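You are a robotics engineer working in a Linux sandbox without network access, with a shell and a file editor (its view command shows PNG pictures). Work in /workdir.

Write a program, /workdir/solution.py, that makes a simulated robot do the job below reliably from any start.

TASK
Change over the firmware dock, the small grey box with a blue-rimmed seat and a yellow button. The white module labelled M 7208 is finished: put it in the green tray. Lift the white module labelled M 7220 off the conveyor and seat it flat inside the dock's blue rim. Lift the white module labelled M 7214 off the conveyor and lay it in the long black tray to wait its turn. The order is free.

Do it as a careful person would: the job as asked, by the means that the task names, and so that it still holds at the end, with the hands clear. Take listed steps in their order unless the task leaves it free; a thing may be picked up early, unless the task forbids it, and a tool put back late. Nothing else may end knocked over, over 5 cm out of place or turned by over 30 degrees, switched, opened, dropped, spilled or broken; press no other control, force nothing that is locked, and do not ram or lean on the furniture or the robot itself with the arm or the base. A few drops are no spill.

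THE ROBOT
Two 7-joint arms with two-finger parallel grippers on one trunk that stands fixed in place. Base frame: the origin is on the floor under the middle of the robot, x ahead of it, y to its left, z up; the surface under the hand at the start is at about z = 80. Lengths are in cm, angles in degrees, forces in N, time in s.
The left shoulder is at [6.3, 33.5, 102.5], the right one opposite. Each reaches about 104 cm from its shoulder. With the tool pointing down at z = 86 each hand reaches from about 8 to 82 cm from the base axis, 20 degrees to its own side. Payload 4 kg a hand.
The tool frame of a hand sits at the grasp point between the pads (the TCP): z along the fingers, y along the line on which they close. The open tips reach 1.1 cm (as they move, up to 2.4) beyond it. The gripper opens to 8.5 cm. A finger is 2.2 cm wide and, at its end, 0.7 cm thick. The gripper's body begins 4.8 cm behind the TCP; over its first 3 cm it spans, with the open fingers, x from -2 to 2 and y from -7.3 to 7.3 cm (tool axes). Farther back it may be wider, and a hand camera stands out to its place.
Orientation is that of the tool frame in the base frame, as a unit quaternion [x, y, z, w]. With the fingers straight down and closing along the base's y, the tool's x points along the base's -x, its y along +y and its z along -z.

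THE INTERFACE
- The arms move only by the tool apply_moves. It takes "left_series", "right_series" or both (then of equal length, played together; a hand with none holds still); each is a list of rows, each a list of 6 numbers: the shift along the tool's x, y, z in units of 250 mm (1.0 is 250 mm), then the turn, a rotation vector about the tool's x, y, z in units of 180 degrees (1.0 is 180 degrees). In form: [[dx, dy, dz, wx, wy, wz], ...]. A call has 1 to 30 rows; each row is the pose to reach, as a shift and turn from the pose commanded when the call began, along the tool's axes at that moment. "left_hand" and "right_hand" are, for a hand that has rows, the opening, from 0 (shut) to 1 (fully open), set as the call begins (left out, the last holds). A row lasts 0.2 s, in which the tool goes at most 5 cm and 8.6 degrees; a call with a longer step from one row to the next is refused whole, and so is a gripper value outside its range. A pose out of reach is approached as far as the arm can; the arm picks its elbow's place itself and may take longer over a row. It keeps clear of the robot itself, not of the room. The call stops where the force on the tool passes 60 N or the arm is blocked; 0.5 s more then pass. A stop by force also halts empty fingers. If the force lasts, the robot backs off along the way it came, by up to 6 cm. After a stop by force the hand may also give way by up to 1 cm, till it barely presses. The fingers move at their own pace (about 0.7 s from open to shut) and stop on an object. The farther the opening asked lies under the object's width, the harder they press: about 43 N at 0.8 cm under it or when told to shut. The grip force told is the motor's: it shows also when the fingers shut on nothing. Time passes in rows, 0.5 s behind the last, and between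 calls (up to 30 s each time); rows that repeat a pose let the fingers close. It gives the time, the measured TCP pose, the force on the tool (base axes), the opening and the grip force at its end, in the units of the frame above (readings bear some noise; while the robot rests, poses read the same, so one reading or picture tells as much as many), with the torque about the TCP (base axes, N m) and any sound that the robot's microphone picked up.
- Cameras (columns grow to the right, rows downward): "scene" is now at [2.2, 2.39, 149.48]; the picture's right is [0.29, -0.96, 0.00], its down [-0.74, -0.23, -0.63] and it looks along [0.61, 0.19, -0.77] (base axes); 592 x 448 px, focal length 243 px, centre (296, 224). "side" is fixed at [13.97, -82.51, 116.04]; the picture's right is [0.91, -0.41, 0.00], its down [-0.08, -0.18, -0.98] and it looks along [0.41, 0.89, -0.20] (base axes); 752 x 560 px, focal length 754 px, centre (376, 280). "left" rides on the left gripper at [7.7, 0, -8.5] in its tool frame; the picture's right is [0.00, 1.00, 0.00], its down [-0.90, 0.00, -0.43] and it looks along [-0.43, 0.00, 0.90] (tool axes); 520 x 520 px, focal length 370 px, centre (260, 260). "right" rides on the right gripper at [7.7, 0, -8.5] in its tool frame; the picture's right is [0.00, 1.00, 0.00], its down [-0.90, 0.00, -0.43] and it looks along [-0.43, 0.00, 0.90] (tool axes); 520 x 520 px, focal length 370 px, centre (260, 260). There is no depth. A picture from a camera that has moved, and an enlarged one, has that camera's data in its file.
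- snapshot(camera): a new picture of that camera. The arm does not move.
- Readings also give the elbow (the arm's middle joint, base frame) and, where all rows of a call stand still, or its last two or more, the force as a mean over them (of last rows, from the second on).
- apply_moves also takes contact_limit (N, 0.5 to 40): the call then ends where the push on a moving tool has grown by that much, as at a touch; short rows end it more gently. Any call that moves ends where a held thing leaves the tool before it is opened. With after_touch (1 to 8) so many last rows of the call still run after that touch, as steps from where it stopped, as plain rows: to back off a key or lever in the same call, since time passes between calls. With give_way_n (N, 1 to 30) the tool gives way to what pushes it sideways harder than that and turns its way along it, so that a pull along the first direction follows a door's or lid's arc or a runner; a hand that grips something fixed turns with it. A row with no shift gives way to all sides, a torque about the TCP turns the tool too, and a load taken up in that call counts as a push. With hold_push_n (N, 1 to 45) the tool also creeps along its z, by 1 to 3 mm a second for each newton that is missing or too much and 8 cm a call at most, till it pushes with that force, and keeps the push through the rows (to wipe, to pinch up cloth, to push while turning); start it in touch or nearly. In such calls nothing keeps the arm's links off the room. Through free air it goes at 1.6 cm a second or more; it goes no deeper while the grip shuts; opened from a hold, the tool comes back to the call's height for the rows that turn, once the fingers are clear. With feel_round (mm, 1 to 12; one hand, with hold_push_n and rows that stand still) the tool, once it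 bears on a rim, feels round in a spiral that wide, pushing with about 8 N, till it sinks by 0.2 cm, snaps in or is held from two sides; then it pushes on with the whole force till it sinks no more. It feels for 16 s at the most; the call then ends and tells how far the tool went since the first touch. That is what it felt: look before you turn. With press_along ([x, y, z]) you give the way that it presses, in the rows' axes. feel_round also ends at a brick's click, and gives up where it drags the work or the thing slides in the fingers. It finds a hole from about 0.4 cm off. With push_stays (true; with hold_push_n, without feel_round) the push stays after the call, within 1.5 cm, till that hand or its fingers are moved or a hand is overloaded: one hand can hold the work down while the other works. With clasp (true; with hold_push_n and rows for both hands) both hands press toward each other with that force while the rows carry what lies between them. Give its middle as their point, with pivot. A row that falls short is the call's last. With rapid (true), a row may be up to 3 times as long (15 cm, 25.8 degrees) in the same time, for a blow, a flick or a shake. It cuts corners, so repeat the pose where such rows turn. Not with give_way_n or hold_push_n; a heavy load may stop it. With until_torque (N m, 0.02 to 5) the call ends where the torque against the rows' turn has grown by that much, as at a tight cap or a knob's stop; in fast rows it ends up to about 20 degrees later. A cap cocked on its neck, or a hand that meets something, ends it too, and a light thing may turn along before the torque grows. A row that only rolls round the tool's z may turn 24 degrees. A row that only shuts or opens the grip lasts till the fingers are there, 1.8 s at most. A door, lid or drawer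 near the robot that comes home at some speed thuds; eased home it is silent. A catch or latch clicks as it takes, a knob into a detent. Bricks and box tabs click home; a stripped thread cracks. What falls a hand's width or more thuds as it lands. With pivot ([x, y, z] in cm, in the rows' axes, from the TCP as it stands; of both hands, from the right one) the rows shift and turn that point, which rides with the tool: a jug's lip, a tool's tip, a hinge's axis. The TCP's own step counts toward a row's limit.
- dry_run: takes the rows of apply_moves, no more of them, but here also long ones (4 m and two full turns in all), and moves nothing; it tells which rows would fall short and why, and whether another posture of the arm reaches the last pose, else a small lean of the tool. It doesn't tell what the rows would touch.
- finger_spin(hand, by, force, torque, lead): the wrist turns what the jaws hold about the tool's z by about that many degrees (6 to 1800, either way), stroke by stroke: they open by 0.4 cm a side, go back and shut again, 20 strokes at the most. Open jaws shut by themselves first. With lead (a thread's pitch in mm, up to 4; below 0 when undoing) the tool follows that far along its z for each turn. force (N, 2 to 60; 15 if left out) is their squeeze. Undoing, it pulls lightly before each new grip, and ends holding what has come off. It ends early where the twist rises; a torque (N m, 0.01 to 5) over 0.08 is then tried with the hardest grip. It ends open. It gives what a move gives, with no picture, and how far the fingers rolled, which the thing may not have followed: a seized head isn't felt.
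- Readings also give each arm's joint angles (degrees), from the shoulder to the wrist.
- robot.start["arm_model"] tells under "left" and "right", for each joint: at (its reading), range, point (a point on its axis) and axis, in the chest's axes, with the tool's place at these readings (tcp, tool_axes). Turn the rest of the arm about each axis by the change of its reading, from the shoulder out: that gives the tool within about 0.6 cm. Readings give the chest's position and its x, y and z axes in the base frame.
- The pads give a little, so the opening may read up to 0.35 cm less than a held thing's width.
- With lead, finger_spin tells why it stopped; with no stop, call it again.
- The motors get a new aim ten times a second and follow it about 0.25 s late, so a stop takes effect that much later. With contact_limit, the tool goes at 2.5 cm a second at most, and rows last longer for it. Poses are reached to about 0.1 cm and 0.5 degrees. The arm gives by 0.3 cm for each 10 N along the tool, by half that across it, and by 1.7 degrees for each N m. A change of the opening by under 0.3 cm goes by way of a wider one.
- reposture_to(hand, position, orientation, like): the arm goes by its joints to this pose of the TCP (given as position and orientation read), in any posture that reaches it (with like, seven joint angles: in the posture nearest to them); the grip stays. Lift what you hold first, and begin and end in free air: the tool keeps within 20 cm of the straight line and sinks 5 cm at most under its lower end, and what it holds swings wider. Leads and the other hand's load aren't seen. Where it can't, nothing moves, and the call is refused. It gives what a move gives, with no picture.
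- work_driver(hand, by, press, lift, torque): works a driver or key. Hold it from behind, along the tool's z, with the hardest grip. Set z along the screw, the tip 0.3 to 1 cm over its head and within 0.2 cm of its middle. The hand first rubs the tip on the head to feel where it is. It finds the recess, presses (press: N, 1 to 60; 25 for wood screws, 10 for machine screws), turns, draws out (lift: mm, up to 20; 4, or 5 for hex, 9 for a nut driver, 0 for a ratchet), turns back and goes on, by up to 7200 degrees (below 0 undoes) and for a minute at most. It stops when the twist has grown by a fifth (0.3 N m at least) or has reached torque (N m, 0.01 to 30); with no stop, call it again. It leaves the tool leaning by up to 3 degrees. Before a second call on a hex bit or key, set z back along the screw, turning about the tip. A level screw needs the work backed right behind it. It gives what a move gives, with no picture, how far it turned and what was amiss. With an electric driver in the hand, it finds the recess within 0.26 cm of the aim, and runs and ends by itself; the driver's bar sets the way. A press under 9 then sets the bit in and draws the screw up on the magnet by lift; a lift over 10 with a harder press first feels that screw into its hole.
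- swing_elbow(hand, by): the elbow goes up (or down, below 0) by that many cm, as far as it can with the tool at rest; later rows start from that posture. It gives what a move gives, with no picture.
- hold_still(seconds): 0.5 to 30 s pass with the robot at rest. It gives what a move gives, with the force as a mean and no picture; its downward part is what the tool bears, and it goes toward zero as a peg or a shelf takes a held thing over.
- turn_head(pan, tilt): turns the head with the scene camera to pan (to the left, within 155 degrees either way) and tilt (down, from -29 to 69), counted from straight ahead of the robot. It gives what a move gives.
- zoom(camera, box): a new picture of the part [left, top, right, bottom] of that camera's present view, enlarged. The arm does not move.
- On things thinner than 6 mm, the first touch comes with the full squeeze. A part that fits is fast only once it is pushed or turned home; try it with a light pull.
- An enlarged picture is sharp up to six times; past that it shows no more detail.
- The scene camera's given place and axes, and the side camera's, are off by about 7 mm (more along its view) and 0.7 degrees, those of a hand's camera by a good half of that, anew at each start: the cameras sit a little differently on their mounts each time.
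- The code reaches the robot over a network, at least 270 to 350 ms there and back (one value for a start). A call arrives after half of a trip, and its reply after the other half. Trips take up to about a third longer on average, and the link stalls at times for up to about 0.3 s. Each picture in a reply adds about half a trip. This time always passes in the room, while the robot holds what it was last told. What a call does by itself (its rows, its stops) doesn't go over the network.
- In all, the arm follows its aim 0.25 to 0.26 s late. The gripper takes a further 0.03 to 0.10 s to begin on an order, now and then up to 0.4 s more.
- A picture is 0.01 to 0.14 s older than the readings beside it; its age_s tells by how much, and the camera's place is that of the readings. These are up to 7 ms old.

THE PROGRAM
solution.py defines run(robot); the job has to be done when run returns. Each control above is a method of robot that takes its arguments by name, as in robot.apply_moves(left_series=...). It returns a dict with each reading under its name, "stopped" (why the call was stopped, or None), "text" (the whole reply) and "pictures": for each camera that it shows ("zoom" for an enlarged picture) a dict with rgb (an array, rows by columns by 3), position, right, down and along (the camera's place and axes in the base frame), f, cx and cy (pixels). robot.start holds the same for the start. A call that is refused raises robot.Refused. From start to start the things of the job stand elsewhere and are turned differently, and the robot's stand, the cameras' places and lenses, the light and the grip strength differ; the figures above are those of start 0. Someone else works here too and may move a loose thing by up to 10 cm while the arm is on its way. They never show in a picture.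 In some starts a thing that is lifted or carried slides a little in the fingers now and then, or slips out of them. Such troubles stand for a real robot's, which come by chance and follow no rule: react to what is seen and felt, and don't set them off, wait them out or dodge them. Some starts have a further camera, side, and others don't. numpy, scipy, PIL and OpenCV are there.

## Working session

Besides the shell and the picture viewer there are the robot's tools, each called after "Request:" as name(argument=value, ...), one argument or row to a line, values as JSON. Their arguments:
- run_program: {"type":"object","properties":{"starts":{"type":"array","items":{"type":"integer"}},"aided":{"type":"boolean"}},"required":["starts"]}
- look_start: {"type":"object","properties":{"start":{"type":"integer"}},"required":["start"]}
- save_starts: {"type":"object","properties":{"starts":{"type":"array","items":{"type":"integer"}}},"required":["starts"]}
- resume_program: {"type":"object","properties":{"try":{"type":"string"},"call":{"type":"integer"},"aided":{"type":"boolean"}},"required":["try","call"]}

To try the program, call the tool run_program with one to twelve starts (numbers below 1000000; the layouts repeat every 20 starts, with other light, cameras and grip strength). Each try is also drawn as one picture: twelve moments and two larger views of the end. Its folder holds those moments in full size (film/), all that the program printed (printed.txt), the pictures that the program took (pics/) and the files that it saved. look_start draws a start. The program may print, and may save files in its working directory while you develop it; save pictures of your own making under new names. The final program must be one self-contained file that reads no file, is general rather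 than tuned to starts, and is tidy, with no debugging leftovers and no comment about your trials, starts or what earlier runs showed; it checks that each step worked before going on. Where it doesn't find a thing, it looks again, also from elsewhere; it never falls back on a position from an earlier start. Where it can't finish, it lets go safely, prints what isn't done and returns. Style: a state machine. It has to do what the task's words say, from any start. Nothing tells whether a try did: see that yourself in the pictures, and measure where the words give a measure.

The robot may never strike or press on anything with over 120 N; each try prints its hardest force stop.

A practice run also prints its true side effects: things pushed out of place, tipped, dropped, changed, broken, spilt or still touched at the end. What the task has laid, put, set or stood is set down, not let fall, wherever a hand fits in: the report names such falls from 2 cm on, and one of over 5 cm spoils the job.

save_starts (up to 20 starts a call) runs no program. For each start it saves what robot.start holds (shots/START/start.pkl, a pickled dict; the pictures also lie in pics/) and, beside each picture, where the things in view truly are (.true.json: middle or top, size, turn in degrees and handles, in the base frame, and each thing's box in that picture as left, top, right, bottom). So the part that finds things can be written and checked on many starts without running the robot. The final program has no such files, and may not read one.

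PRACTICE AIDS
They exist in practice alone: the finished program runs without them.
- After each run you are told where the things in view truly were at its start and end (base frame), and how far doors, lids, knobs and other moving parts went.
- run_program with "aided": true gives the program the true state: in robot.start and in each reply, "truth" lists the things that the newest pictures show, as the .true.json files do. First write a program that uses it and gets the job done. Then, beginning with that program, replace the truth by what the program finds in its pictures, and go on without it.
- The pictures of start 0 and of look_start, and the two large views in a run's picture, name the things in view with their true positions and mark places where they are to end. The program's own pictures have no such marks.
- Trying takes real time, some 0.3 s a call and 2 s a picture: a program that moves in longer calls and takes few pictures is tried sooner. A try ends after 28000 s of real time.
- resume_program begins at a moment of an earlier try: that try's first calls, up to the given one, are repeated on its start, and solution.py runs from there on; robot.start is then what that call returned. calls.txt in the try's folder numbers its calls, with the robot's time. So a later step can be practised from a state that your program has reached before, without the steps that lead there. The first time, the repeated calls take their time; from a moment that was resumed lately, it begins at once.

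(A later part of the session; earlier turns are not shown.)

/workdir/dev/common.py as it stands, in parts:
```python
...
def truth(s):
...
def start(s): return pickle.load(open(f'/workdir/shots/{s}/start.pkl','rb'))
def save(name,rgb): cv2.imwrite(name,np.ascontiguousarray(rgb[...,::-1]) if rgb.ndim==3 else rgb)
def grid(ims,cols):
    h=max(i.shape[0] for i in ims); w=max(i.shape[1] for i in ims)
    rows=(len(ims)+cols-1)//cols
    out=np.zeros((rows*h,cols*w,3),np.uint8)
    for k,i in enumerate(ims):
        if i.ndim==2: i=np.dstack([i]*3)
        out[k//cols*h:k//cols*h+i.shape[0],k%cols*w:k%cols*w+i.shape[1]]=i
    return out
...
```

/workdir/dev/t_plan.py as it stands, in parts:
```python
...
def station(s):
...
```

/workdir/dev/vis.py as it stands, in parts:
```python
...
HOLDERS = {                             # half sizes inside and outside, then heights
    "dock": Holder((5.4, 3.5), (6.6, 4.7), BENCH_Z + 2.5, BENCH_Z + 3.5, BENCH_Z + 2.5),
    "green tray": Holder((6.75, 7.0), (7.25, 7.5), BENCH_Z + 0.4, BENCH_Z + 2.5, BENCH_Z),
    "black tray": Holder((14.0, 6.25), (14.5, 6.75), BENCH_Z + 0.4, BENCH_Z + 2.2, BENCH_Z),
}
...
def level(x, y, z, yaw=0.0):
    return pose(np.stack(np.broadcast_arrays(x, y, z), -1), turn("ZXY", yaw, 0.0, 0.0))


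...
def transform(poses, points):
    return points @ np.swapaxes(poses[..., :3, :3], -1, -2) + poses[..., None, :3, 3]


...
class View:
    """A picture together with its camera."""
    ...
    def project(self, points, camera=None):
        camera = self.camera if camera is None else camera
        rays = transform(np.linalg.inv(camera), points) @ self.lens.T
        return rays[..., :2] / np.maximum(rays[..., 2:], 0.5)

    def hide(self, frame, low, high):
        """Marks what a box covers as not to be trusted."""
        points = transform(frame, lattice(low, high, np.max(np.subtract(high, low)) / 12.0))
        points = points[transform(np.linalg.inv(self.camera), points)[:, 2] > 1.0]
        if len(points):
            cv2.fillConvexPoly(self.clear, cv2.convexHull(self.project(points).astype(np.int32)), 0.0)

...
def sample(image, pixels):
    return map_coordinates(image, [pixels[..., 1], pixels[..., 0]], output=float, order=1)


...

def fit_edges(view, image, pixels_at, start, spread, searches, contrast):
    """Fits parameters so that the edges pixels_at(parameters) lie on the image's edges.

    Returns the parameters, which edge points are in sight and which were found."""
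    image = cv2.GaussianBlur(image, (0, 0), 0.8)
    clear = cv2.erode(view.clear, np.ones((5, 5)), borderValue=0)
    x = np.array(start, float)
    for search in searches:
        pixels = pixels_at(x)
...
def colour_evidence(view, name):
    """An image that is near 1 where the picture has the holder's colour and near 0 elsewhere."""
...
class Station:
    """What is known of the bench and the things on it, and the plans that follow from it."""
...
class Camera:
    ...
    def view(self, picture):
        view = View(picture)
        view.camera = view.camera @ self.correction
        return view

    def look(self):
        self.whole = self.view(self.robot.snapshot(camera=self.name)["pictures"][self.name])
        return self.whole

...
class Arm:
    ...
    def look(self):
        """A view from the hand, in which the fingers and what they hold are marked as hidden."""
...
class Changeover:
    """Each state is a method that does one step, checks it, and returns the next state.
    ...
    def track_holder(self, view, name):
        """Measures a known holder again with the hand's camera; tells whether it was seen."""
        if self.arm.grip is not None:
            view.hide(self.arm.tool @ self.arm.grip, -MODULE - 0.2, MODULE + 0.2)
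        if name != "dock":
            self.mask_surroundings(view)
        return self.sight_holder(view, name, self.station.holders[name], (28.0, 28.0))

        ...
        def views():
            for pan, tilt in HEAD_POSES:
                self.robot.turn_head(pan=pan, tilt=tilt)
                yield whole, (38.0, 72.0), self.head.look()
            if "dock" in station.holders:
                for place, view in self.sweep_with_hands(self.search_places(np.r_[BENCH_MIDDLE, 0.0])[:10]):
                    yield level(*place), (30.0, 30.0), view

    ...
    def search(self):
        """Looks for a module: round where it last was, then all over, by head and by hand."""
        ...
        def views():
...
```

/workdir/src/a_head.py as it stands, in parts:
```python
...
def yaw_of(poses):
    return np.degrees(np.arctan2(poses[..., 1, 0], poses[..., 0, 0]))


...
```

```bash
cd /workdir; ls runs runs/005_start40 runs/005_start40/pics | head -60; python - <<'E'
import sys; sys.path.insert(0,'dev')
from common import *
for s in (0,2,9,14):
    for o in truth(s): print(s,o)
E
head -c 1500 runs/005_start40/*.txt | head -60
```

```text
runs:
002_start0
003_start0
003_start7
004_start20
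005_start22
005_start29
005_start34
005_start40

runs/005_start40:
calls.txt
film
film.png
mount_0.pkl
mount_1.pkl
pics
printed.txt
solution.py
views.pkl

runs/005_start40/pics:
000_left.json
000_left.png
000_right.json
000_right.png
000_scene.json
000_scene.png
000_side.json
000_side.png
006_scene.json
006_scene.png
007_zoom.json
007_zoom.png
008_zoom.json
008_zoom.png
014_right.json
014_right.png
021_right.json
021_right.png
024_right.json
024_right.png
030_right.json
030_right.png
033_right.json
033_right.png
038_right.json
038_right.png
042_right.json
042_right.png
052_left.json
052_left.png
058_left.json
058_left.png
062_left.json
062_left.png
069_left.json
069_left.png
072_left.json
072_left.png
0 {'name': 'radio module', 'centre': [55.0, -25.5, 84.0], 'size': [10.0, 6.2, 3.0], 'yaw': -90.0, 'tilt': 0, 'foot_top_z': [82.5, 85.5]}
0 {'name': 'green pass tray', 'top': [28.9, 41.4, 80.4], 'size': [13.5, 14.0], 'yaw': 74.0}
0 {'name': 'radio module', 'centre': [89.9, -3.0, 91.5], 'size': [10.0, 6.2, 3.0], 'yaw': -4.0, 'tilt': 0, 'foot_top_z': [90.0, 93.0]}
0 {'name': 'firmware dock seat', 'top': [55.0, -25.5, 82.5], 'size': [10.2, 6.4], 'yaw': -90.0}
0 {'name': 'radio module', 'centre': [74.5, 18.0, 91.5], 'size': [10.0, 6.2, 3.0], 'yaw': -11.0, 'tilt': 0, 'foot_top_z': [90.0, 93.0]}
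0 {'name': 'black parts tray', 'top': [41.9, -11.4, 80.4], 'size': [28.0, 12.5], 'yaw': -174.0}
0 {'name': 'parts tray', 'centre': [41.9, -11.4, 81.1], 'size': [29.0, 13.5, 2.2], 'yaw': -174.0, 'tilt': 0, 'foot_top_z': [80.0, 82.2]}
0 {'name': 'belt direction switch', 'centre': [52.8, 35.0, 88.6], 'handles': [[52.6, 35.0, 89.1]], 'moves': 'turns', 'axis': [0.0, 1.0, 0.0], 'pivot': [54.0, 35.0, 86.0], 'now': -25.0, 'shut_open': [-25.0, 25.0]}
2 {'name': 'radio module', 'centre': [60.0, -20.5, 84.0], 'size': [10.0, 6.2, 3.0], 'yaw': -90.0, 'tilt': 0, 'foot_top_z': [82.5, 85.5]}
2 {'name': 'green pass tray', 'top': [42.2, 48.4, 80.4], 'size': [13.5, 14.0], 'yaw': -78.0}
2 {'name': 'radio module', 'centre': [96.1, 14.6, 91.5], 'size': [10.0, 6.2, 3.0], 'yaw': 139.0, 'tilt': 0, 'foot_top_z': [90.0, 93.0]}
2 {'name': 'firmware dock seat', 'top': [60.0, -20.5, 82.5], 'size': [10.2, 6.4], 'yaw': -90.0}
2 {'name': 'radio module', 'centre': [75.3, 3.9, 91.5], 'size': [10.0, 6.2, 3.0], 'yaw': 75.0, 'tilt': 0, 'foot_top_z': [90.0, 93.0]}
2 {'name': 'black parts tray', 'top': [54.1, 16.2, 80.4], 'size': [28.0, 12.5], 'yaw': -117.0}
2 {'name': 'firmware button', 'centre': [58.5, -29.5, 83.3], 'handles': [[58.5, -29.5, 83.9]], 'moves': 'slides', 'axis': [0.0, 0.0, -1.0], 'now': -0.0, 'shut_open': [0.0, 0.4]}
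2 {'name': 'belt direction switch', 'centre': [57.8, 40.0, 88.6], 'handles': [[57.6, 40.0, 89.1]], 'moves': 'turns', 'axis': [0.0, 1.0, 0.0], 'pivot': [59.0, 40.0, 86.0], 'now': -25.0, 'shut_open': [-25.0, 25.0]}
2 {'name': 'parts tray', 'centre': [54.1, 16.2, 81.1], 'size': [29.0, 13.5, 2.2], 'yaw': -117.0, 'tilt': 0, 'foot_top_z': [80.0, 82.2]}
2 {'name': 'circuit board', 'centre': [75.6, -23.5, 86.1], 'size': [12.5, 11.0, 1.7], 'yaw': -90.0, 'tilt': 92, 'foot_top_z': [80.6, 91.6]}
2 {'name': 'shuttle switch', 'centre': [65.3, 40.0, 88.6], 'handles': [[65.1, 40.0, 89.1]], 'moves': 'turns', 'axis': [0.0, 1.0, 0.0], 'pivot': [66.5, 40.0, 86.0], 'now': -25.0, 'shut_open': [-25.0, 25.0]}
2 {'name': 'belt stop button', 'centre': [59.0, 46.0, 86.8], 'handles': [[59.0, 46.0, 87.4]], 'moves': 'slides', 'axis': [0.0, 0.0, -1.0], 'now': -0.0, 'shut_open': [0.0, 0.4]}
2 {'name': 'circuit board', 'centre': [79.1, -23.5, 86.1], 'size': [12.5, 11.0, 1.7], 'yaw': -90.0, 'tilt': 92, 'foot_top_z': [80.6, 91.6]}
9 {'name': 'radio module', 'centre': [55.0, -25.5, 84.0], 'size': [10.0, 6.2, 3.0], 'yaw': -90.0, 'tilt': 0, 'foot_top_z': [82.5, 85.5]}
9 {'name': 'green pass tray', 'top': [40.2, 21.4, 80.4], 'size': [13.5, 14.0], 'yaw': 109.0}
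9 {'name': 'radio module', 'centre': [87.3, -2.9, 91.5], 'size': [10.0, 6.2, 3.0], 'yaw': 79.0, 'tilt': 0, 'foot_top_z': [90.0, 93.0]}
9 {'name': 'firmware dock seat', 'top': [55.0, -25.5, 82.5], 'size': [10.2, 6.4], 'yaw': -90.0}
9 {'name': 'radio module', 'centre': [80.9, 16.1, 91.5], 'size': [10.0, 6.2, 3.0], 'yaw': -124.0, 'tilt': 0, 'foot_top_z': [90.0, 93.0]}
9 {'name': 'black parts tray', 'top': [35.1, -12.4, 80.4], 'size': [28.0, 12.5], 'yaw': 122.0}
9 {'name': 'belt direction switch', 'centre': [52.8, 35.0, 88.6], 'handles': [[52.6, 35.0, 89.1]], 'moves': 'turns', 'axis': [0.0, 1.0, 0.0], 'pivot': [54.0, 35.0, 86.0], 'now': -25.0, 'shut_open': [-25.0, 25.0]}
9 {'name': 'pass tray', 'centre': [40.2, 21.4, 81.2], 'size': [14.5, 15.0, 2.5], 'yaw': 109.0, 'tilt': 0, 'foot_top_z': [80.0, 82.5]}
9 {'name': 'shuttle switch', 'centre': [60.3, 35.0, 88.6], 'handles': [[60.1, 35.0, 89.1]], 'moves': 'turns', 'axis': [0.0, 1.0, 0.0], 'pivot': [61.5, 35.0, 86.0], 'now': -25.0, 'shut_open': [-25.0, 25.0]}
9 {'name': 'belt stop button', 'centre': [54.0, 41.0, 86.8], 'handles': [[54.0, 41.0, 87.4]], 'moves': 'slides', 'axis': [0.0, 0.0, -1.0], 'now': -0.0, 'shut_open': [0.0, 0.4]}
9 {'name': 'parts tray', 'centre': [35.1, -12.4, 81.1], 'size': [29.0, 13.5, 2.2], 'yaw': 122.0, 'tilt': 0, 'foot_top_z': [80.0, 82.2]}
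9 {'name': 'reset button', 'centre': [61.2, 41.0, 86.8], 'handles': [[61.2, 41.0, 87.4]], 'moves': 'slides', 'axis': [0.0, 0.0, -1.0], 'now': -0.0, 'shut_open': [0.0, 0.4]}
9 {'name': 'belt start button', 'centre': [54.0, 46.5, 86.8], 'handles': [[54.0, 46.5, 87.4]], 'moves': 'slides', 'axis': [0.0, 0.0, -1.0], 'now': -0.0, 'shut_open': [0.0, 0.4]}
9 {'name': 'belt speed dial', 'centre': [61.2, 46.5, 87.2], 'handles': [[61.2, 46.5, 88.0]], 'moves': 'turns', 'axis': [0.0, 0.0, -1.0], 'pivot': [61.2, 46.5, 86.0], 'now': 90.0, 'shut_open': [0.0, 180.0]}
9 {'name': 'firmware button', 'centre': [53.5, -34.5, 83.3], 'handles': [[53.5, -34.5, 83.9]], 'moves': 'slides', 'axis': [0.0, 0.0, -1.0], 'now': -0.0, 'shut_open': [0.0, 0.4]}
14 {'name': 'radio module', 'centre': [50.0, -30.5, 84.0], 'size': [10.0, 6.2, 3.0], 'yaw': -90.0, 'tilt': 0, 'foot_top_z': [82.5, 85.5]}
14 {'name': 'green pass tray', 'top': [28.7, 25.2, 80.4], 'size': [13.5, 14.0], 'yaw': 67.0}
14 {'name': 'radio module', 'centre': [69.2, -9.7, 91.5], 'size': [10.0, 6.2, 3.0], 'yaw': 177.0, 'tilt': 0, 'foot_top_z': [90.0, 93.0]}
14 {'name': 'firmware dock seat', 'top': [50.0, -30.5, 82.5], 'size': [10.2, 6.4], 'yaw': -90.0}
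14 {'name': 'radio module', 'centre': [74.7, 2.1, 91.5], 'size': [10.0, 6.2, 3.0], 'yaw': 103.0, 'tilt': 0, 'foot_top_z': [90.0, 93.0]}
14 {'name': 'black parts tray', 'top': [37.6, 3.9, 80.4], 'size': [28.0, 12.5], 'yaw': 12.0}
14 {'name': 'belt direction switch', 'centre': [47.8, 30.0, 88.6], 'handles': [[47.6, 30.0, 89.1]], 'moves': 'turns', 'axis': [0.0, 1.0, 0.0], 'pivot': [49.0, 30.0, 86.0], 'now': -25.0, 'shut_open': [-25.0, 25.0]}
14 {'name': 'parts tray', 'centre': [37.6, 3.9, 81.1], 'size': [29.0, 13.5, 2.2], 'yaw': 12.0, 'tilt': 0, 'foot_top_z': [80.0, 82.2]}
14 {'name': 'shuttle switch', 'centre': [55.3, 30.0, 88.6], 'handles': [[55.1, 30.0, 89.1]], 'moves': 'turns', 'axis': [0.0, 1.0, 0.0], 'pivot': [56.5, 30.0, 86.0], 'now': -25.0, 'shut_open': [-25.0, 25.0]}
14 {'name': 'pass tray', 'centre': [28.7, 25.2, 81.2], 'size': [14.5, 15.0, 2.5], 'yaw': 67.0, 'tilt': 0, 'foot_top_z': [80.0, 82.5]}
14 {'name': 'belt stop button', 'centre': [49.0, 36.0, 86.8], 'handles': [[49.0, 36.0, 87.4]], 'moves': 'slides', 'axis': [0.0, 0.0, -1.0], 'now': -0.0, 'shut_open': [0.0, 0.4]}
==> runs/005_start40/calls.txt <==
1 9.5 s reposture_to
2 19.4 s reposture_to
3 20.9 s turn_head
4 21.2 s snapshot
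5 24.1 s zoom
6 25.3 s zoom
7 31.4 s dry_run
8 34.9 s apply_moves
9 38.3 s apply_moves
10 38.7 s snapshot
11 45.0 s apply_moves
12 46.2 s apply_moves
13 47.9 s apply_moves
14 50.4 s apply_moves
15 50.7 s snapshot
16 52.4 s apply_moves
17 54.8 s apply_moves
18 55.2 s snapshot
19 56.2 s dry_run
20 59.5 s apply_moves
21 62.6 s apply_moves
22 63.0 s snapshot
23 64.5 s dry_run
24 66.0 s apply_moves
25 66.3 s snapshot
26 69.2 s apply_moves
27 71.4 s apply_moves
28 73.8 s apply_moves
29 74.1 s snapshot
30 75.8 s apply_moves
31 78.2 s apply_moves
32 78.6 s snapshot
33 83.4 s apply_moves
34 90.0 s reposture_to
35 90.6 s dry_run
36 93.6 s apply_moves
37 96.6 s apply_moves
38 99.4 s apply_moves
39 99.8 s snapshot
40 103.7 s apply_moves
41 104.9 s apply_moves
42 106.5 s apply_moves
43 109.0 s apply_moves
44 109.3 s snapshot
45 111.1 s apply_moves
46 113.6 s apply_moves
47 113.9 s snapshot
48 114.8 s dry_run
49 117.6 s apply_moves
50 120.5 s apply_moves
51 125.5 s swing_elbow
52 125.9 s snapshot
53 126.9 s dry_run
54 128.5 s apply_moves
55 128.8 s snapshot
56 131.3 s apply_moves
57 133.3 s apply_moves
58 134.9 s apply_moves
59 135.2 s snapshot
```

View /workdir/start0/pics/000_scene.png

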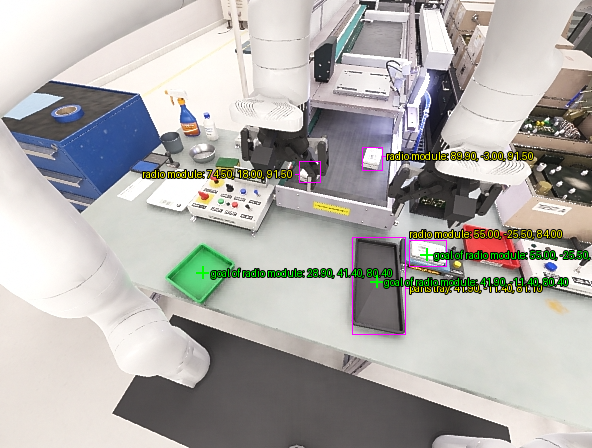

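```bash
cd /workdir; cat > dev/hv.py <<'E'
"""Helpers for the stored holder views."""
import sys,glob,re; sys.path.insert(0,'/workdir/dev')
from common import *
import vis as V
np.set_printoptions(precision=2,suppress=True,linewidth=200)
def true_holders(s):
    out={}
    for o in truth(s%20):
        for key,name in (('firmware dock seat','dock'),('green pass tray','green tray'),('black parts tray','black tray')):
            if o['name']==key: out[name]=V.level(o['top'][0],o['top'][1],0.0,o['yaw'])
    return out
def load(run):
    s=int(re.search(r'start(\d+)',run).group(1))
    L=pickle.load(open(run+'/views.pkl','rb'))
    for e in L:
        p=dict(e['picture']); p['rgb']=cv2.imdecode(p['rgb'],1)[...,::-1].copy()
        e['view']=V.View(p,e['camera']); e['start']=s; e['true']=true_holders(s)
    return L
def outline(im,view,frame,hx,hy,z,col,k=1):
    c=np.array([(-hx,-hy,z),(hx,-hy,z),(hx,hy,z),(-hx,hy,z)])
    for a,b in zip(c,np.roll(c,-1,0)):
        P=V.transform(frame,np.linspace(a,b,30)); ok=V.transform(np.linalg.inv(view.camera),P)[:,2]>1
        px=(view.project(P[ok])+0.5)*k-0.5
        for q in px: 
            if abs(q).max()<5000: cv2.circle(im,tuple(np.round(q*8).astype(int)),6,col,-1,cv2.LINE_AA,3)
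E
python - <<'E'
import sys; sys.path.insert(0,'/workdir/dev')
from hv import *
L=load('/workdir/runs/005_start40')
for e in L: print(e['n'],e['name'],e['view'].camera[:3,3],e['grip'] is not None)
ims=[]
for e in [e for e in L if e['name']=='dock'][:4]:
    v=e['view']; k=1.5; im=cv2.resize(v.rgb.astype(np.uint8),None,fx=k,fy=k,interpolation=cv2.INTER_CUBIC); h=V.HOLDERS['dock']; T=e['true']['dock']
    outline(im,v,T,*h.outer,h.rim,(255,0,0),k); outline(im,v,T,*h.inner,h.rim,(255,255,0),k); outline(im,v,T,*h.outer,h.foot,(0,255,0),k)
    ims.append(im)
save('view/a.png',grid(ims,2))
E
```

```text
10 dock [ 55.95 -24.5  106.18] False
22 green tray [ 27.86  34.08 107.67] True
25 green tray [ 28.92  41.45 104.11] True
32 green tray [ 28.91  41.57 104.19] False
52 dock [ 55.21  -6.5  104.16] True
55 dock [ 55.25 -18.3  104.87] True
64 dock [ 55.05  -7.09 104.05] True
67 dock [ 55.05 -18.76 104.97] True
75 dock [ 54.87  -7.11 104.29] True
78 dock [ 55.17 -18.83 104.81] True
87 dock [ 55.23  -7.13 104.4 ] True
90 dock [ 54.83 -18.84 104.87] True
99 dock [ 55.05  -7.13 104.18] True
102 dock [ 55.16 -18.72 105.09] True
110 dock [ 55.41  -7.14 104.24] True
113 dock [ 54.82 -18.64 105.01] True
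122 dock [ 54.97  -7.04 104.35] True
125 dock [ 55.14 -18.72 104.86] True
133 dock [ 55.28  -7.17 104.25] True
136 dock [ 55.08 -18.62 105.13] True
144 dock [ 55.15  -7.25 104.22] True
147 dock [ 55.09 -18.92 105.02] True
155 dock [ 55.    -7.12 104.35] True
158 dock [ 55.38 -18.98 105.07] True
166 dock [ 55.36  -7.15 104.3 ] True
169 dock [ 55.09 -18.92 104.82] True
177 dock [ 55.07  -7.2  104.22] True
180 dock [ 54.99 -18.82 104.98] True
188 dock [ 54.97  -7.05 104.11] True
191 dock [ 55.06 -18.9  104.96] True
200 dock [ 55.02  -7.32 104.31] True
203 dock [ 54.79 -18.76 104.77] True
225 black tray [ 46.27  -9.16 108.7 ] True
228 black tray [ 41.87  -3.91 123.53] True
231 black tray [ 37.82 -12.95 103.77] True
238 black tray [ 38.01 -12.43 103.69] False
```

View /workdir/view/a.png

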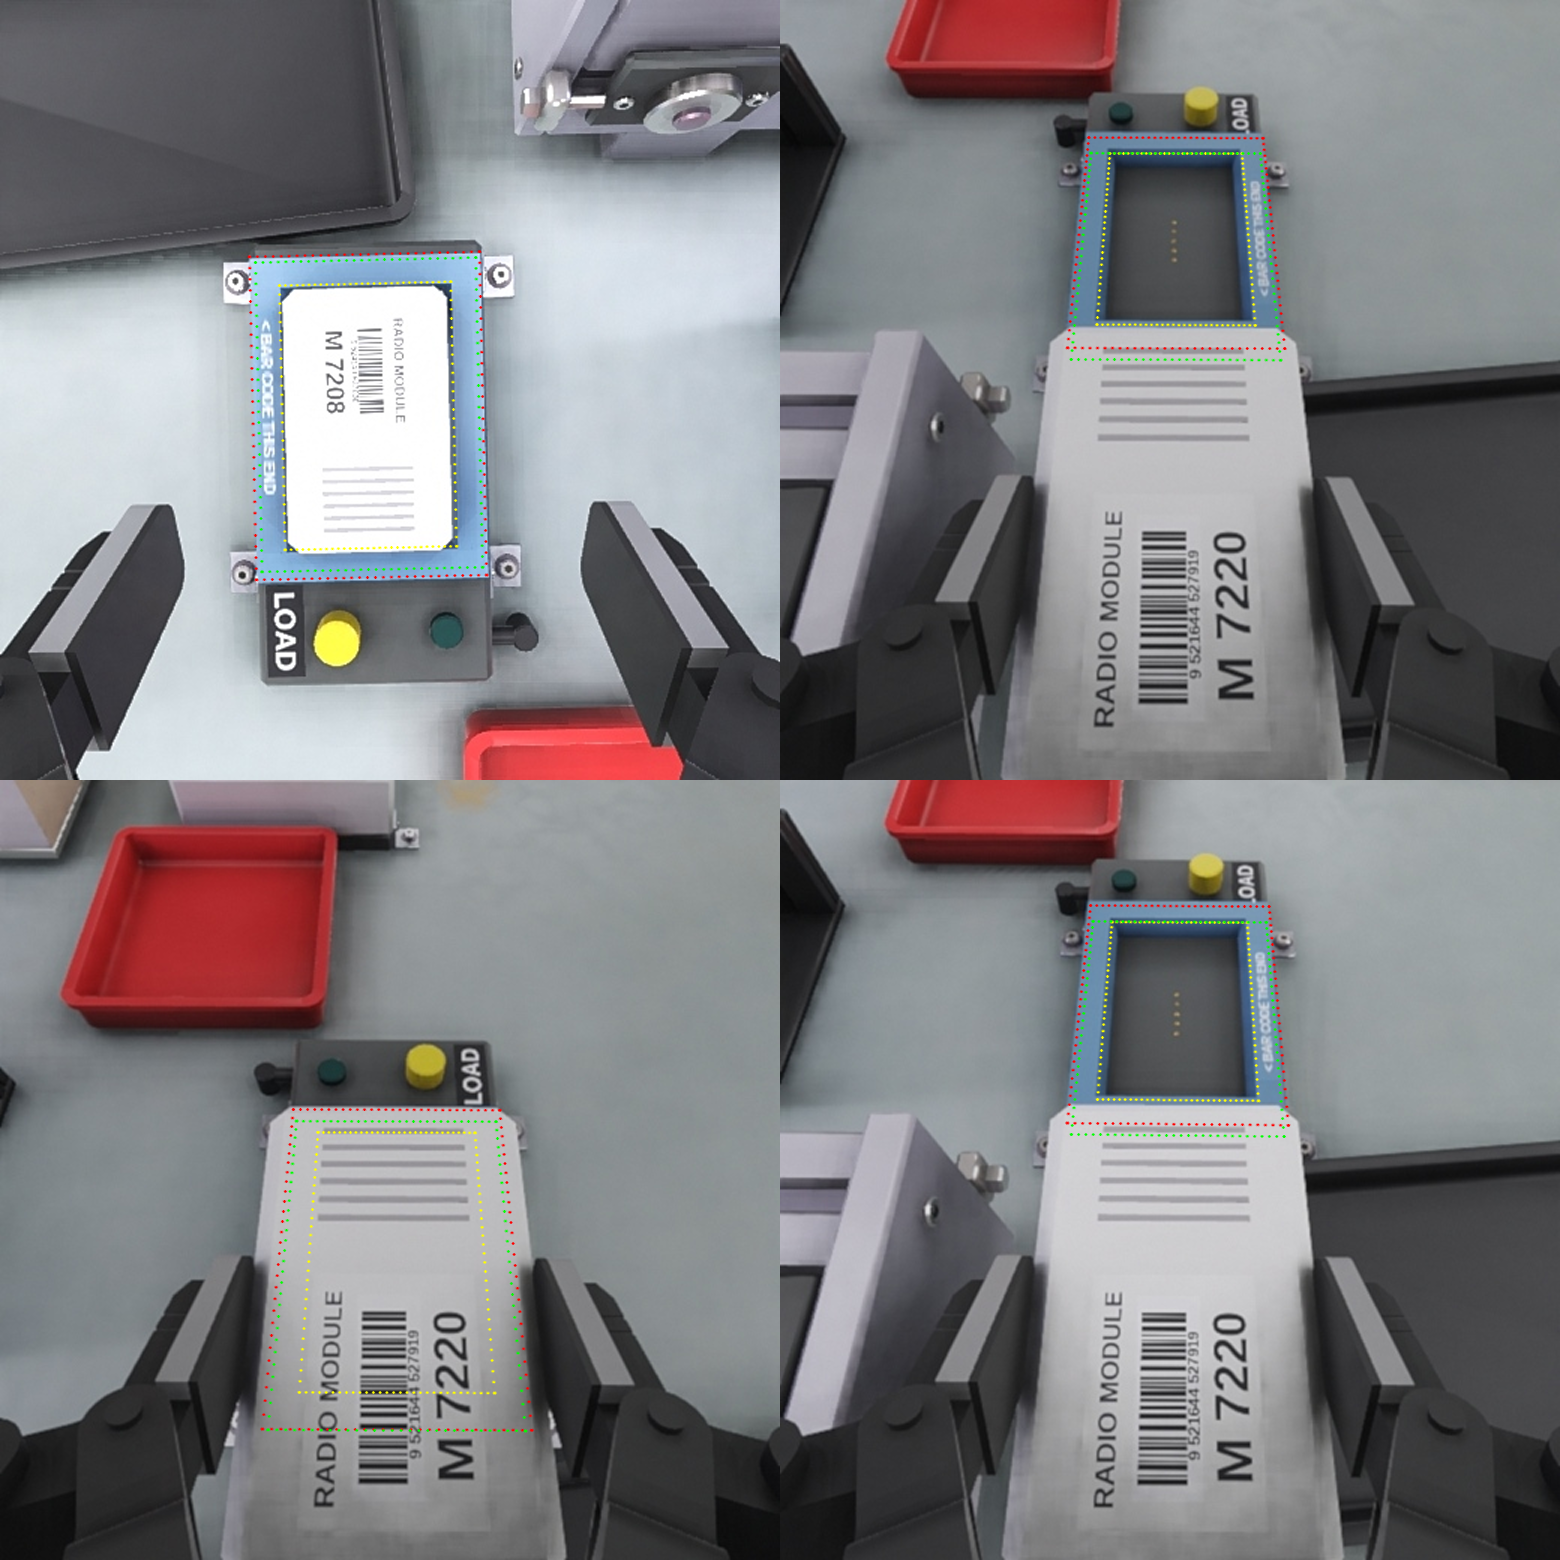

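```bash
cd /workdir; python - <<'E'
import sys; sys.path.insert(0,'/workdir/dev')
from hv import *
ims=[]
for run,pick in (('005_start40',[0,1,2]),('005_start22',[0,1,2]),('005_start29',[0,1]),('005_start34',[0])):
    L=load('/workdir/runs/'+run)
    B=[e for e in L if e['name']=='black tray']
    for i in pick:
        e=B[i]
        v=e['view']; k=1; im=cv2.resize(v.rgb.astype(np.uint8),None,fx=k,fy=k,interpolation=cv2.INTER_CUBIC); h=V.HOLDERS[e['name']]; T=e['true'][e['name']]
        outline(im,v,T,*h.outer,h.rim,(255,0,0),k);  outline(im,v,T,*h.outer,h.foot,(0,255,0),k)
        cv2.putText(im,f"{run} {e['n']}",(5,15),0,.5,(255,0,255),1)
        ims.append(im)
save('view/a.png',grid(ims,3))
E
```

```text
(no output)
```

View /workdir/view/a.png

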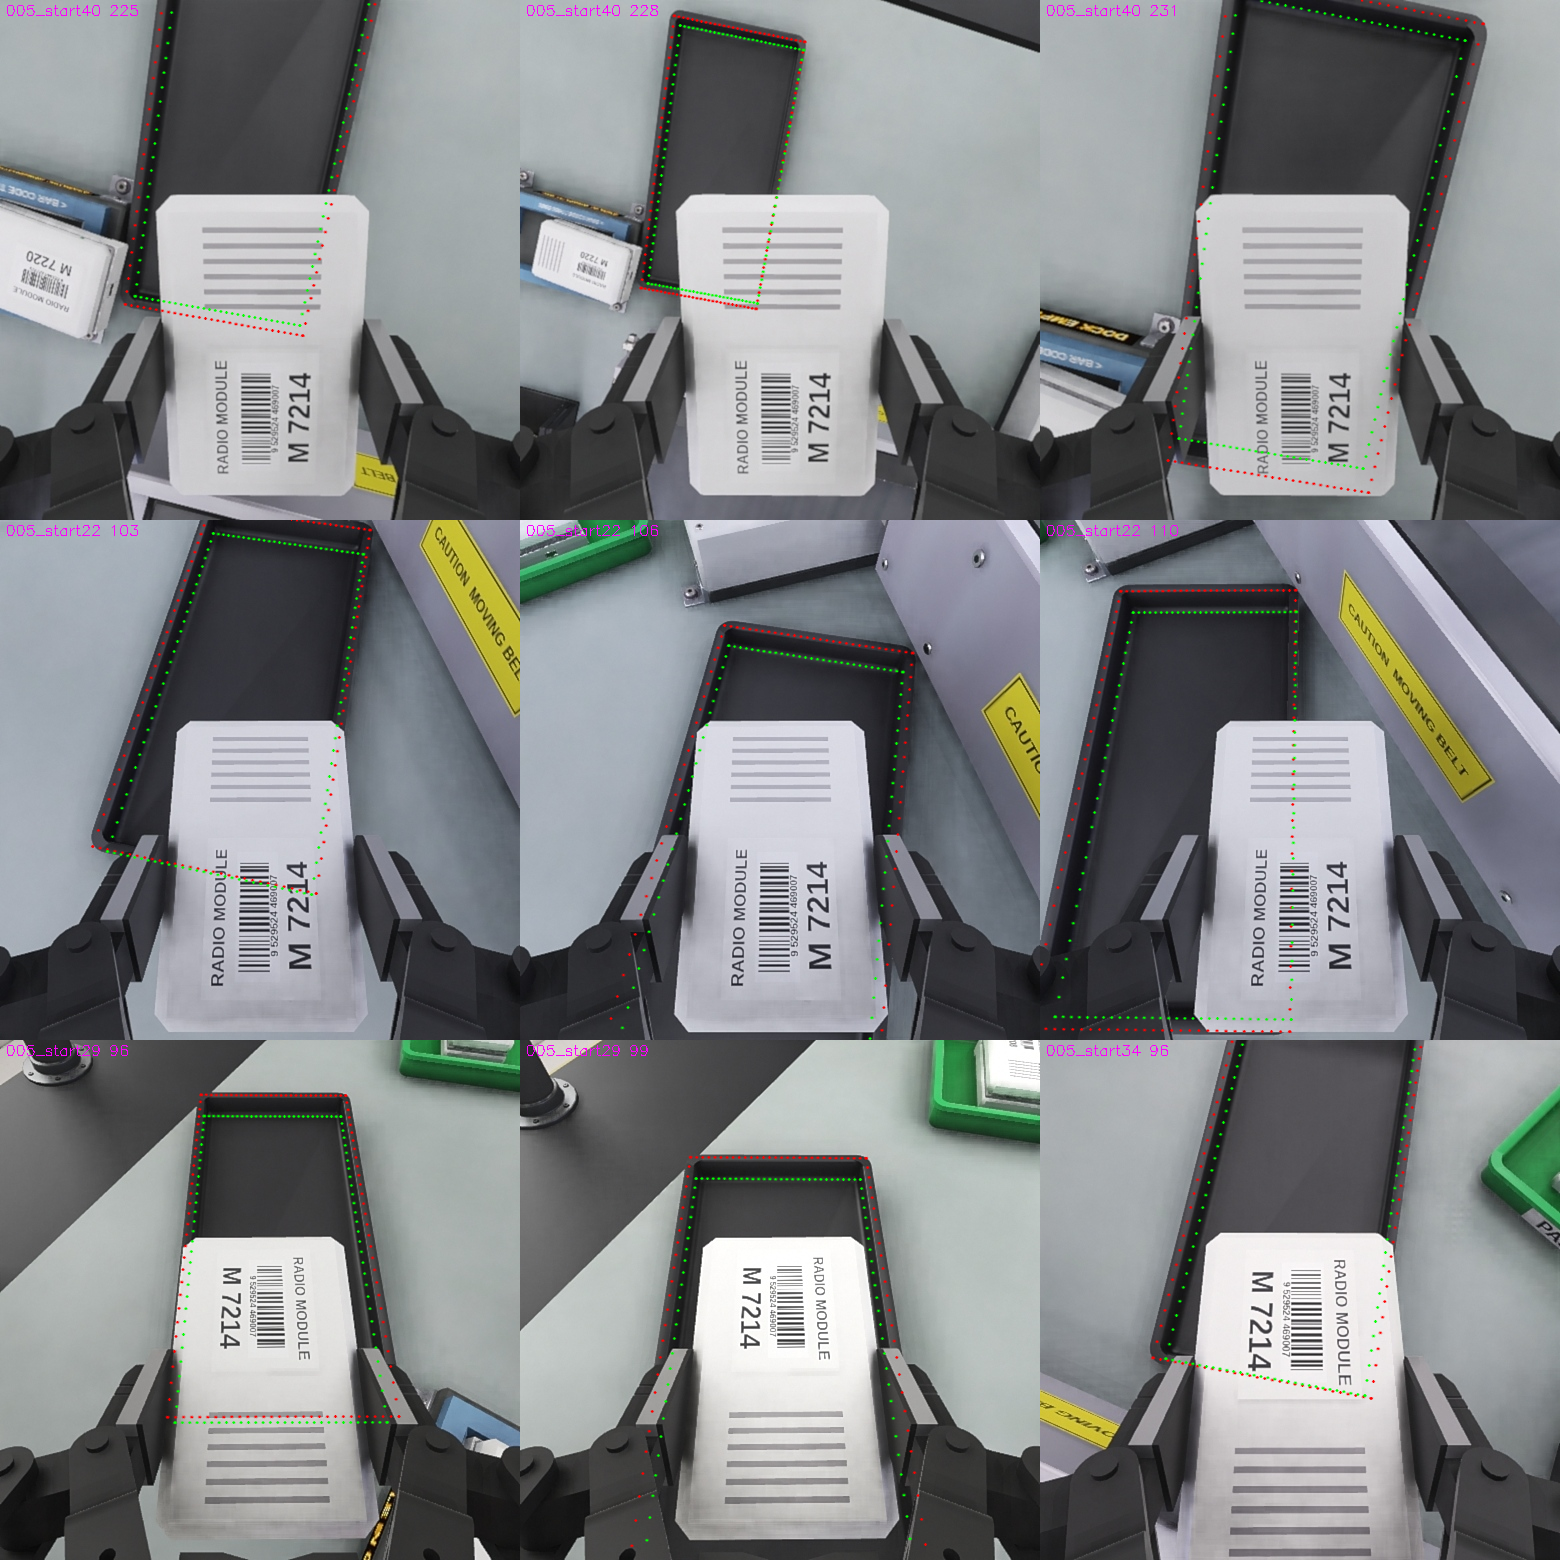

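```bash
cd /workdir; cat >> dev/hv.py <<'E'
class FakeArm: pass
def masked(e):
    """The view with the masks that the program would set."""
    v=V.View(e['view'].picture,e['view'].camera)
    arm=V.Arm.__new__(V.Arm); arm.tool,arm.width,arm.grip=e['tool'],e['width'],e['grip']
    arm.camera=FakeArm(); arm.camera.look=lambda:v
    arm.look()
    c=V.Changeover.__new__(V.Changeover); c.arm=arm; c.station=V.Station(); c.station.holders=dict(e['holders']); c.station.modules=dict(e['modules'])
    return c,v
def fmt(T): return 'None' if T is None else '(%.2f %.2f %.1f)'%(T[0,3],T[1,3],V.yaw_of(T))
def err(T,G): 
    if T is None: return 'None'
    D=np.linalg.inv(G)@T
    return '[%5.2f %5.2f %5.1f]'%(D[0,3],D[1,3],(V.yaw_of(D)+45)%90-45)
E
python - <<'E'
import sys; sys.path.insert(0,'/workdir/dev')
from hv import *
ims=[]
for run,pick in (('005_start40',[0,2]),('005_start22',[0,1,2]),('005_start34',[0])):
    L=load('/workdir/runs/'+run)
    B=[e for e in L if e['name']=='black tray']
    for i in pick:
        e=B[i]; c,v=masked(e); ok=c.track_holder(v,e['name'])
        print(run,e['n'],ok,fmt(e['holders'][e['name']]),fmt(c.station.holders[e['name']]),fmt(e['true'][e['name']]))
        ev=V.colour_evidence(v,e['name']); im=np.dstack([ev*255]*3).astype(np.uint8); im[...,2]=np.where(v.clear>0,im[...,2],160); im[...,0]=np.where(v.clear>0,im[...,0],im[...,0]//3)
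        h=V.HOLDERS[e['name']]
        outline(im,v,c.station.holders[e['name']],*h.outer,h.rim,(255,0,0))
        ims.append(im)
save('view/a.png',grid(ims,3))
E
```

```text
005_start40 225 False (42.16 -10.45 6.4) (42.16 -10.45 6.4) (41.90 -11.40 -174.0)
005_start40 231 True (41.37 -11.96 5.6) (41.51 -11.19 5.5) (41.90 -11.40 -174.0)
005_start22 103 True (54.65 16.43 64.3) (54.64 18.21 63.3) (54.10 16.20 -117.0)
005_start22 106 True (54.64 18.21 63.3) (64.38 20.28 -26.8) (54.10 16.20 -117.0)
005_start22 110 True (64.38 20.28 -26.8) (54.04 16.97 -116.6) (54.10 16.20 -117.0)
005_start34 96 True (37.93 4.03 12.5) (37.58 3.85 10.1) (37.60 3.90 12.0)
```

View /workdir/view/a.png

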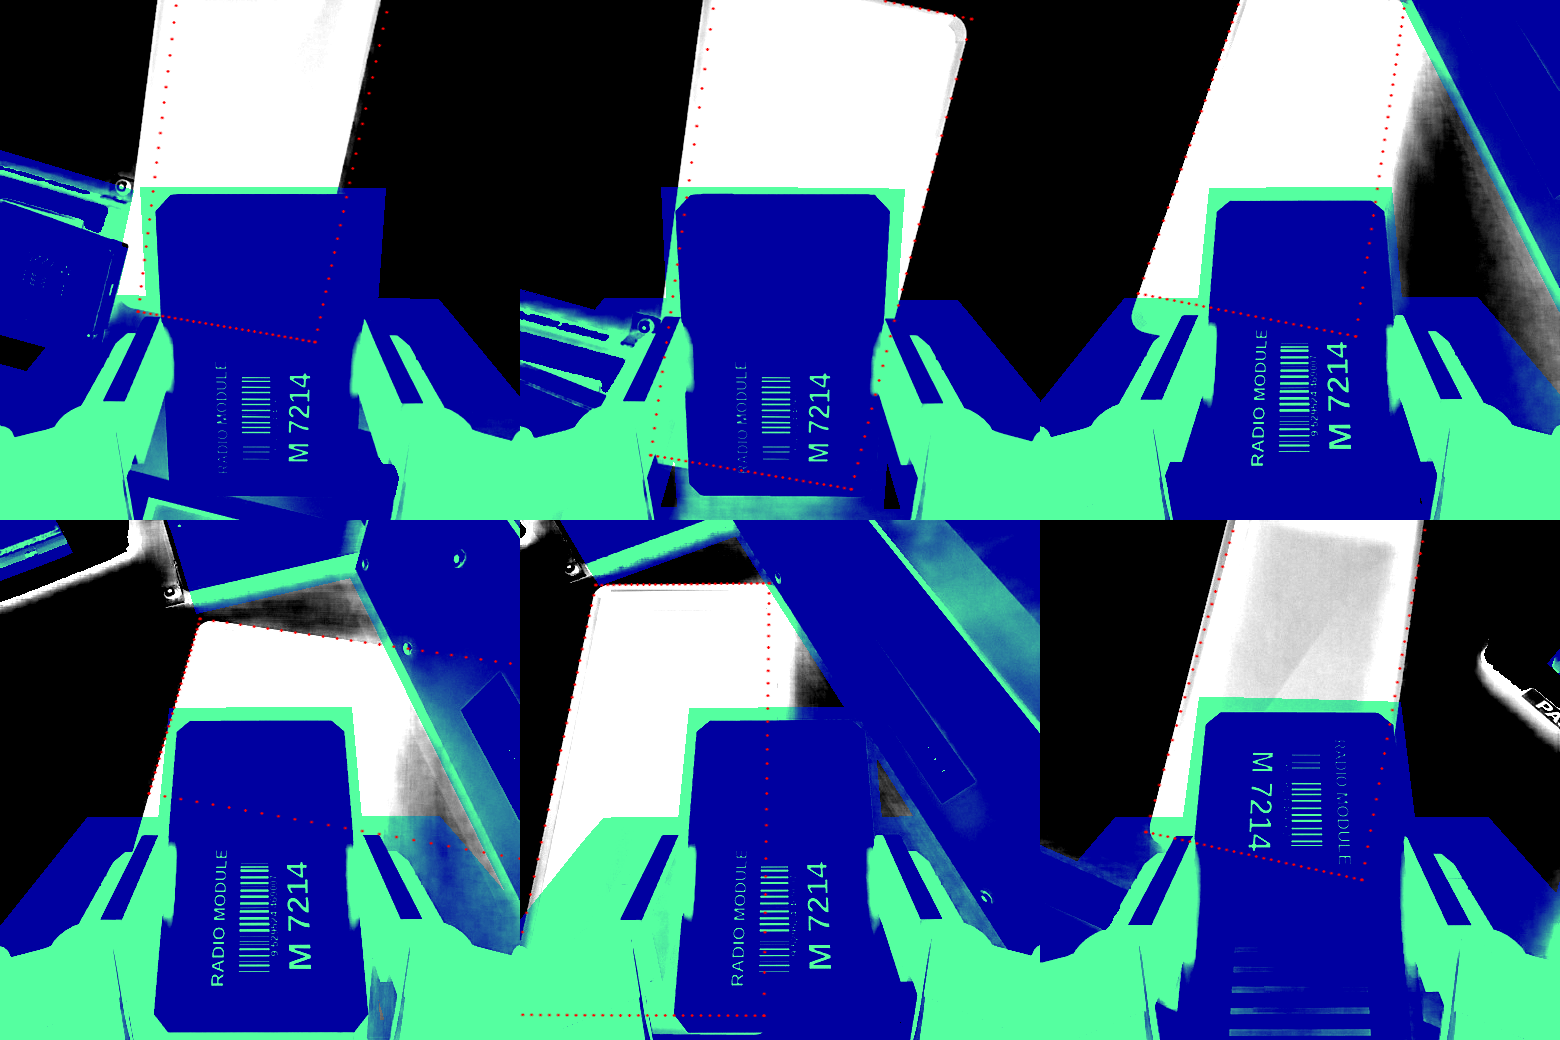

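```bash
cd /workdir; python - <<'E'
import sys; sys.path.insert(0,'/workdir/dev')
from hv import *
import itertools
rows={'black tray':[], 'green tray':[], 'dock':[]}
for run in ('005_start40','005_start22','005_start29','005_start34'):
    L=load('/workdir/runs/'+run); cnt={}
    for e in L:
        name=e['name']; cnt[name]=cnt.get(name,0)+1
        if cnt[name]>4: continue
        c,v=masked(e)
        if e['grip'] is not None: v.hide(e['tool']@e['grip'],-V.MODULE-.2,V.MODULE+.2)
        h=V.HOLDERS[name]; T=e['true'][name]
        r,g,b=np.moveaxis(v.rgb,2,0)
        img={'black tray':-np.log(v.grey+10),'green tray':(g-(r+b)/2)/(v.grey+20),'dock':(b-r)/(v.grey+20)}[name]
        img=cv2.GaussianBlur(img,(0,0),.7)
        eye=(np.linalg.inv(T)@v.camera)[:3,3]; s=''
        for axis,side in itertools.product((0,1),(-1,1)):
            out,along=side*np.eye(3)[axis],np.eye(3)[1-axis]
            offs=np.arange(-2,1.5,.02); t=np.linspace(-1,1,40)*(h.outer[1-axis]-1.5)
            P=out*(h.outer[axis]+offs[:,None,None])+along*t[None,:,None]+(0,0,h.rim)
            px=v.project(V.transform(T,P)); ok=(V.sample(cv2.erode(v.clear,np.ones((5,5)),borderValue=0),px)>.99)[50:-35].all(0)
            if ok.sum()<6: continue
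            prof=np.median(V.sample(img,px)[:,ok],1); d=-(prof[6:]-prof[:-6]); d[:40]=0;d[-15:]=0; i=np.argmax(d)
            slope=(eye@out-h.outer[axis])/(eye[2]-h.rim)
            rows[name].append((slope,offs[i+3],d[i],axis,run[-2:],e['n'],ok.sum()))
import matplotlib; matplotlib.use('Agg'); import matplotlib.pyplot as plt
f,a=plt.subplots(1,3,figsize=(15,5))
for ax,(n,R) in zip(a,rows.items()):
    for r in R: ax.plot(r[0],r[1],'ob' if r[3] else 'xr'); ax.text(r[0],r[1],r[4],fontsize=7)
    ax.set_title(n); ax.grid()
    print(n,'contrast',np.percentile([r[2] for r in R],[0,10,50,90]))
plt.savefig('view/a.png',bbox_inches='tight')
E
```

```text
Traceback (most recent call last):
  File "<stdin>", line 26, in <module>
ModuleNotFoundError: No module named 'matplotlib'
```

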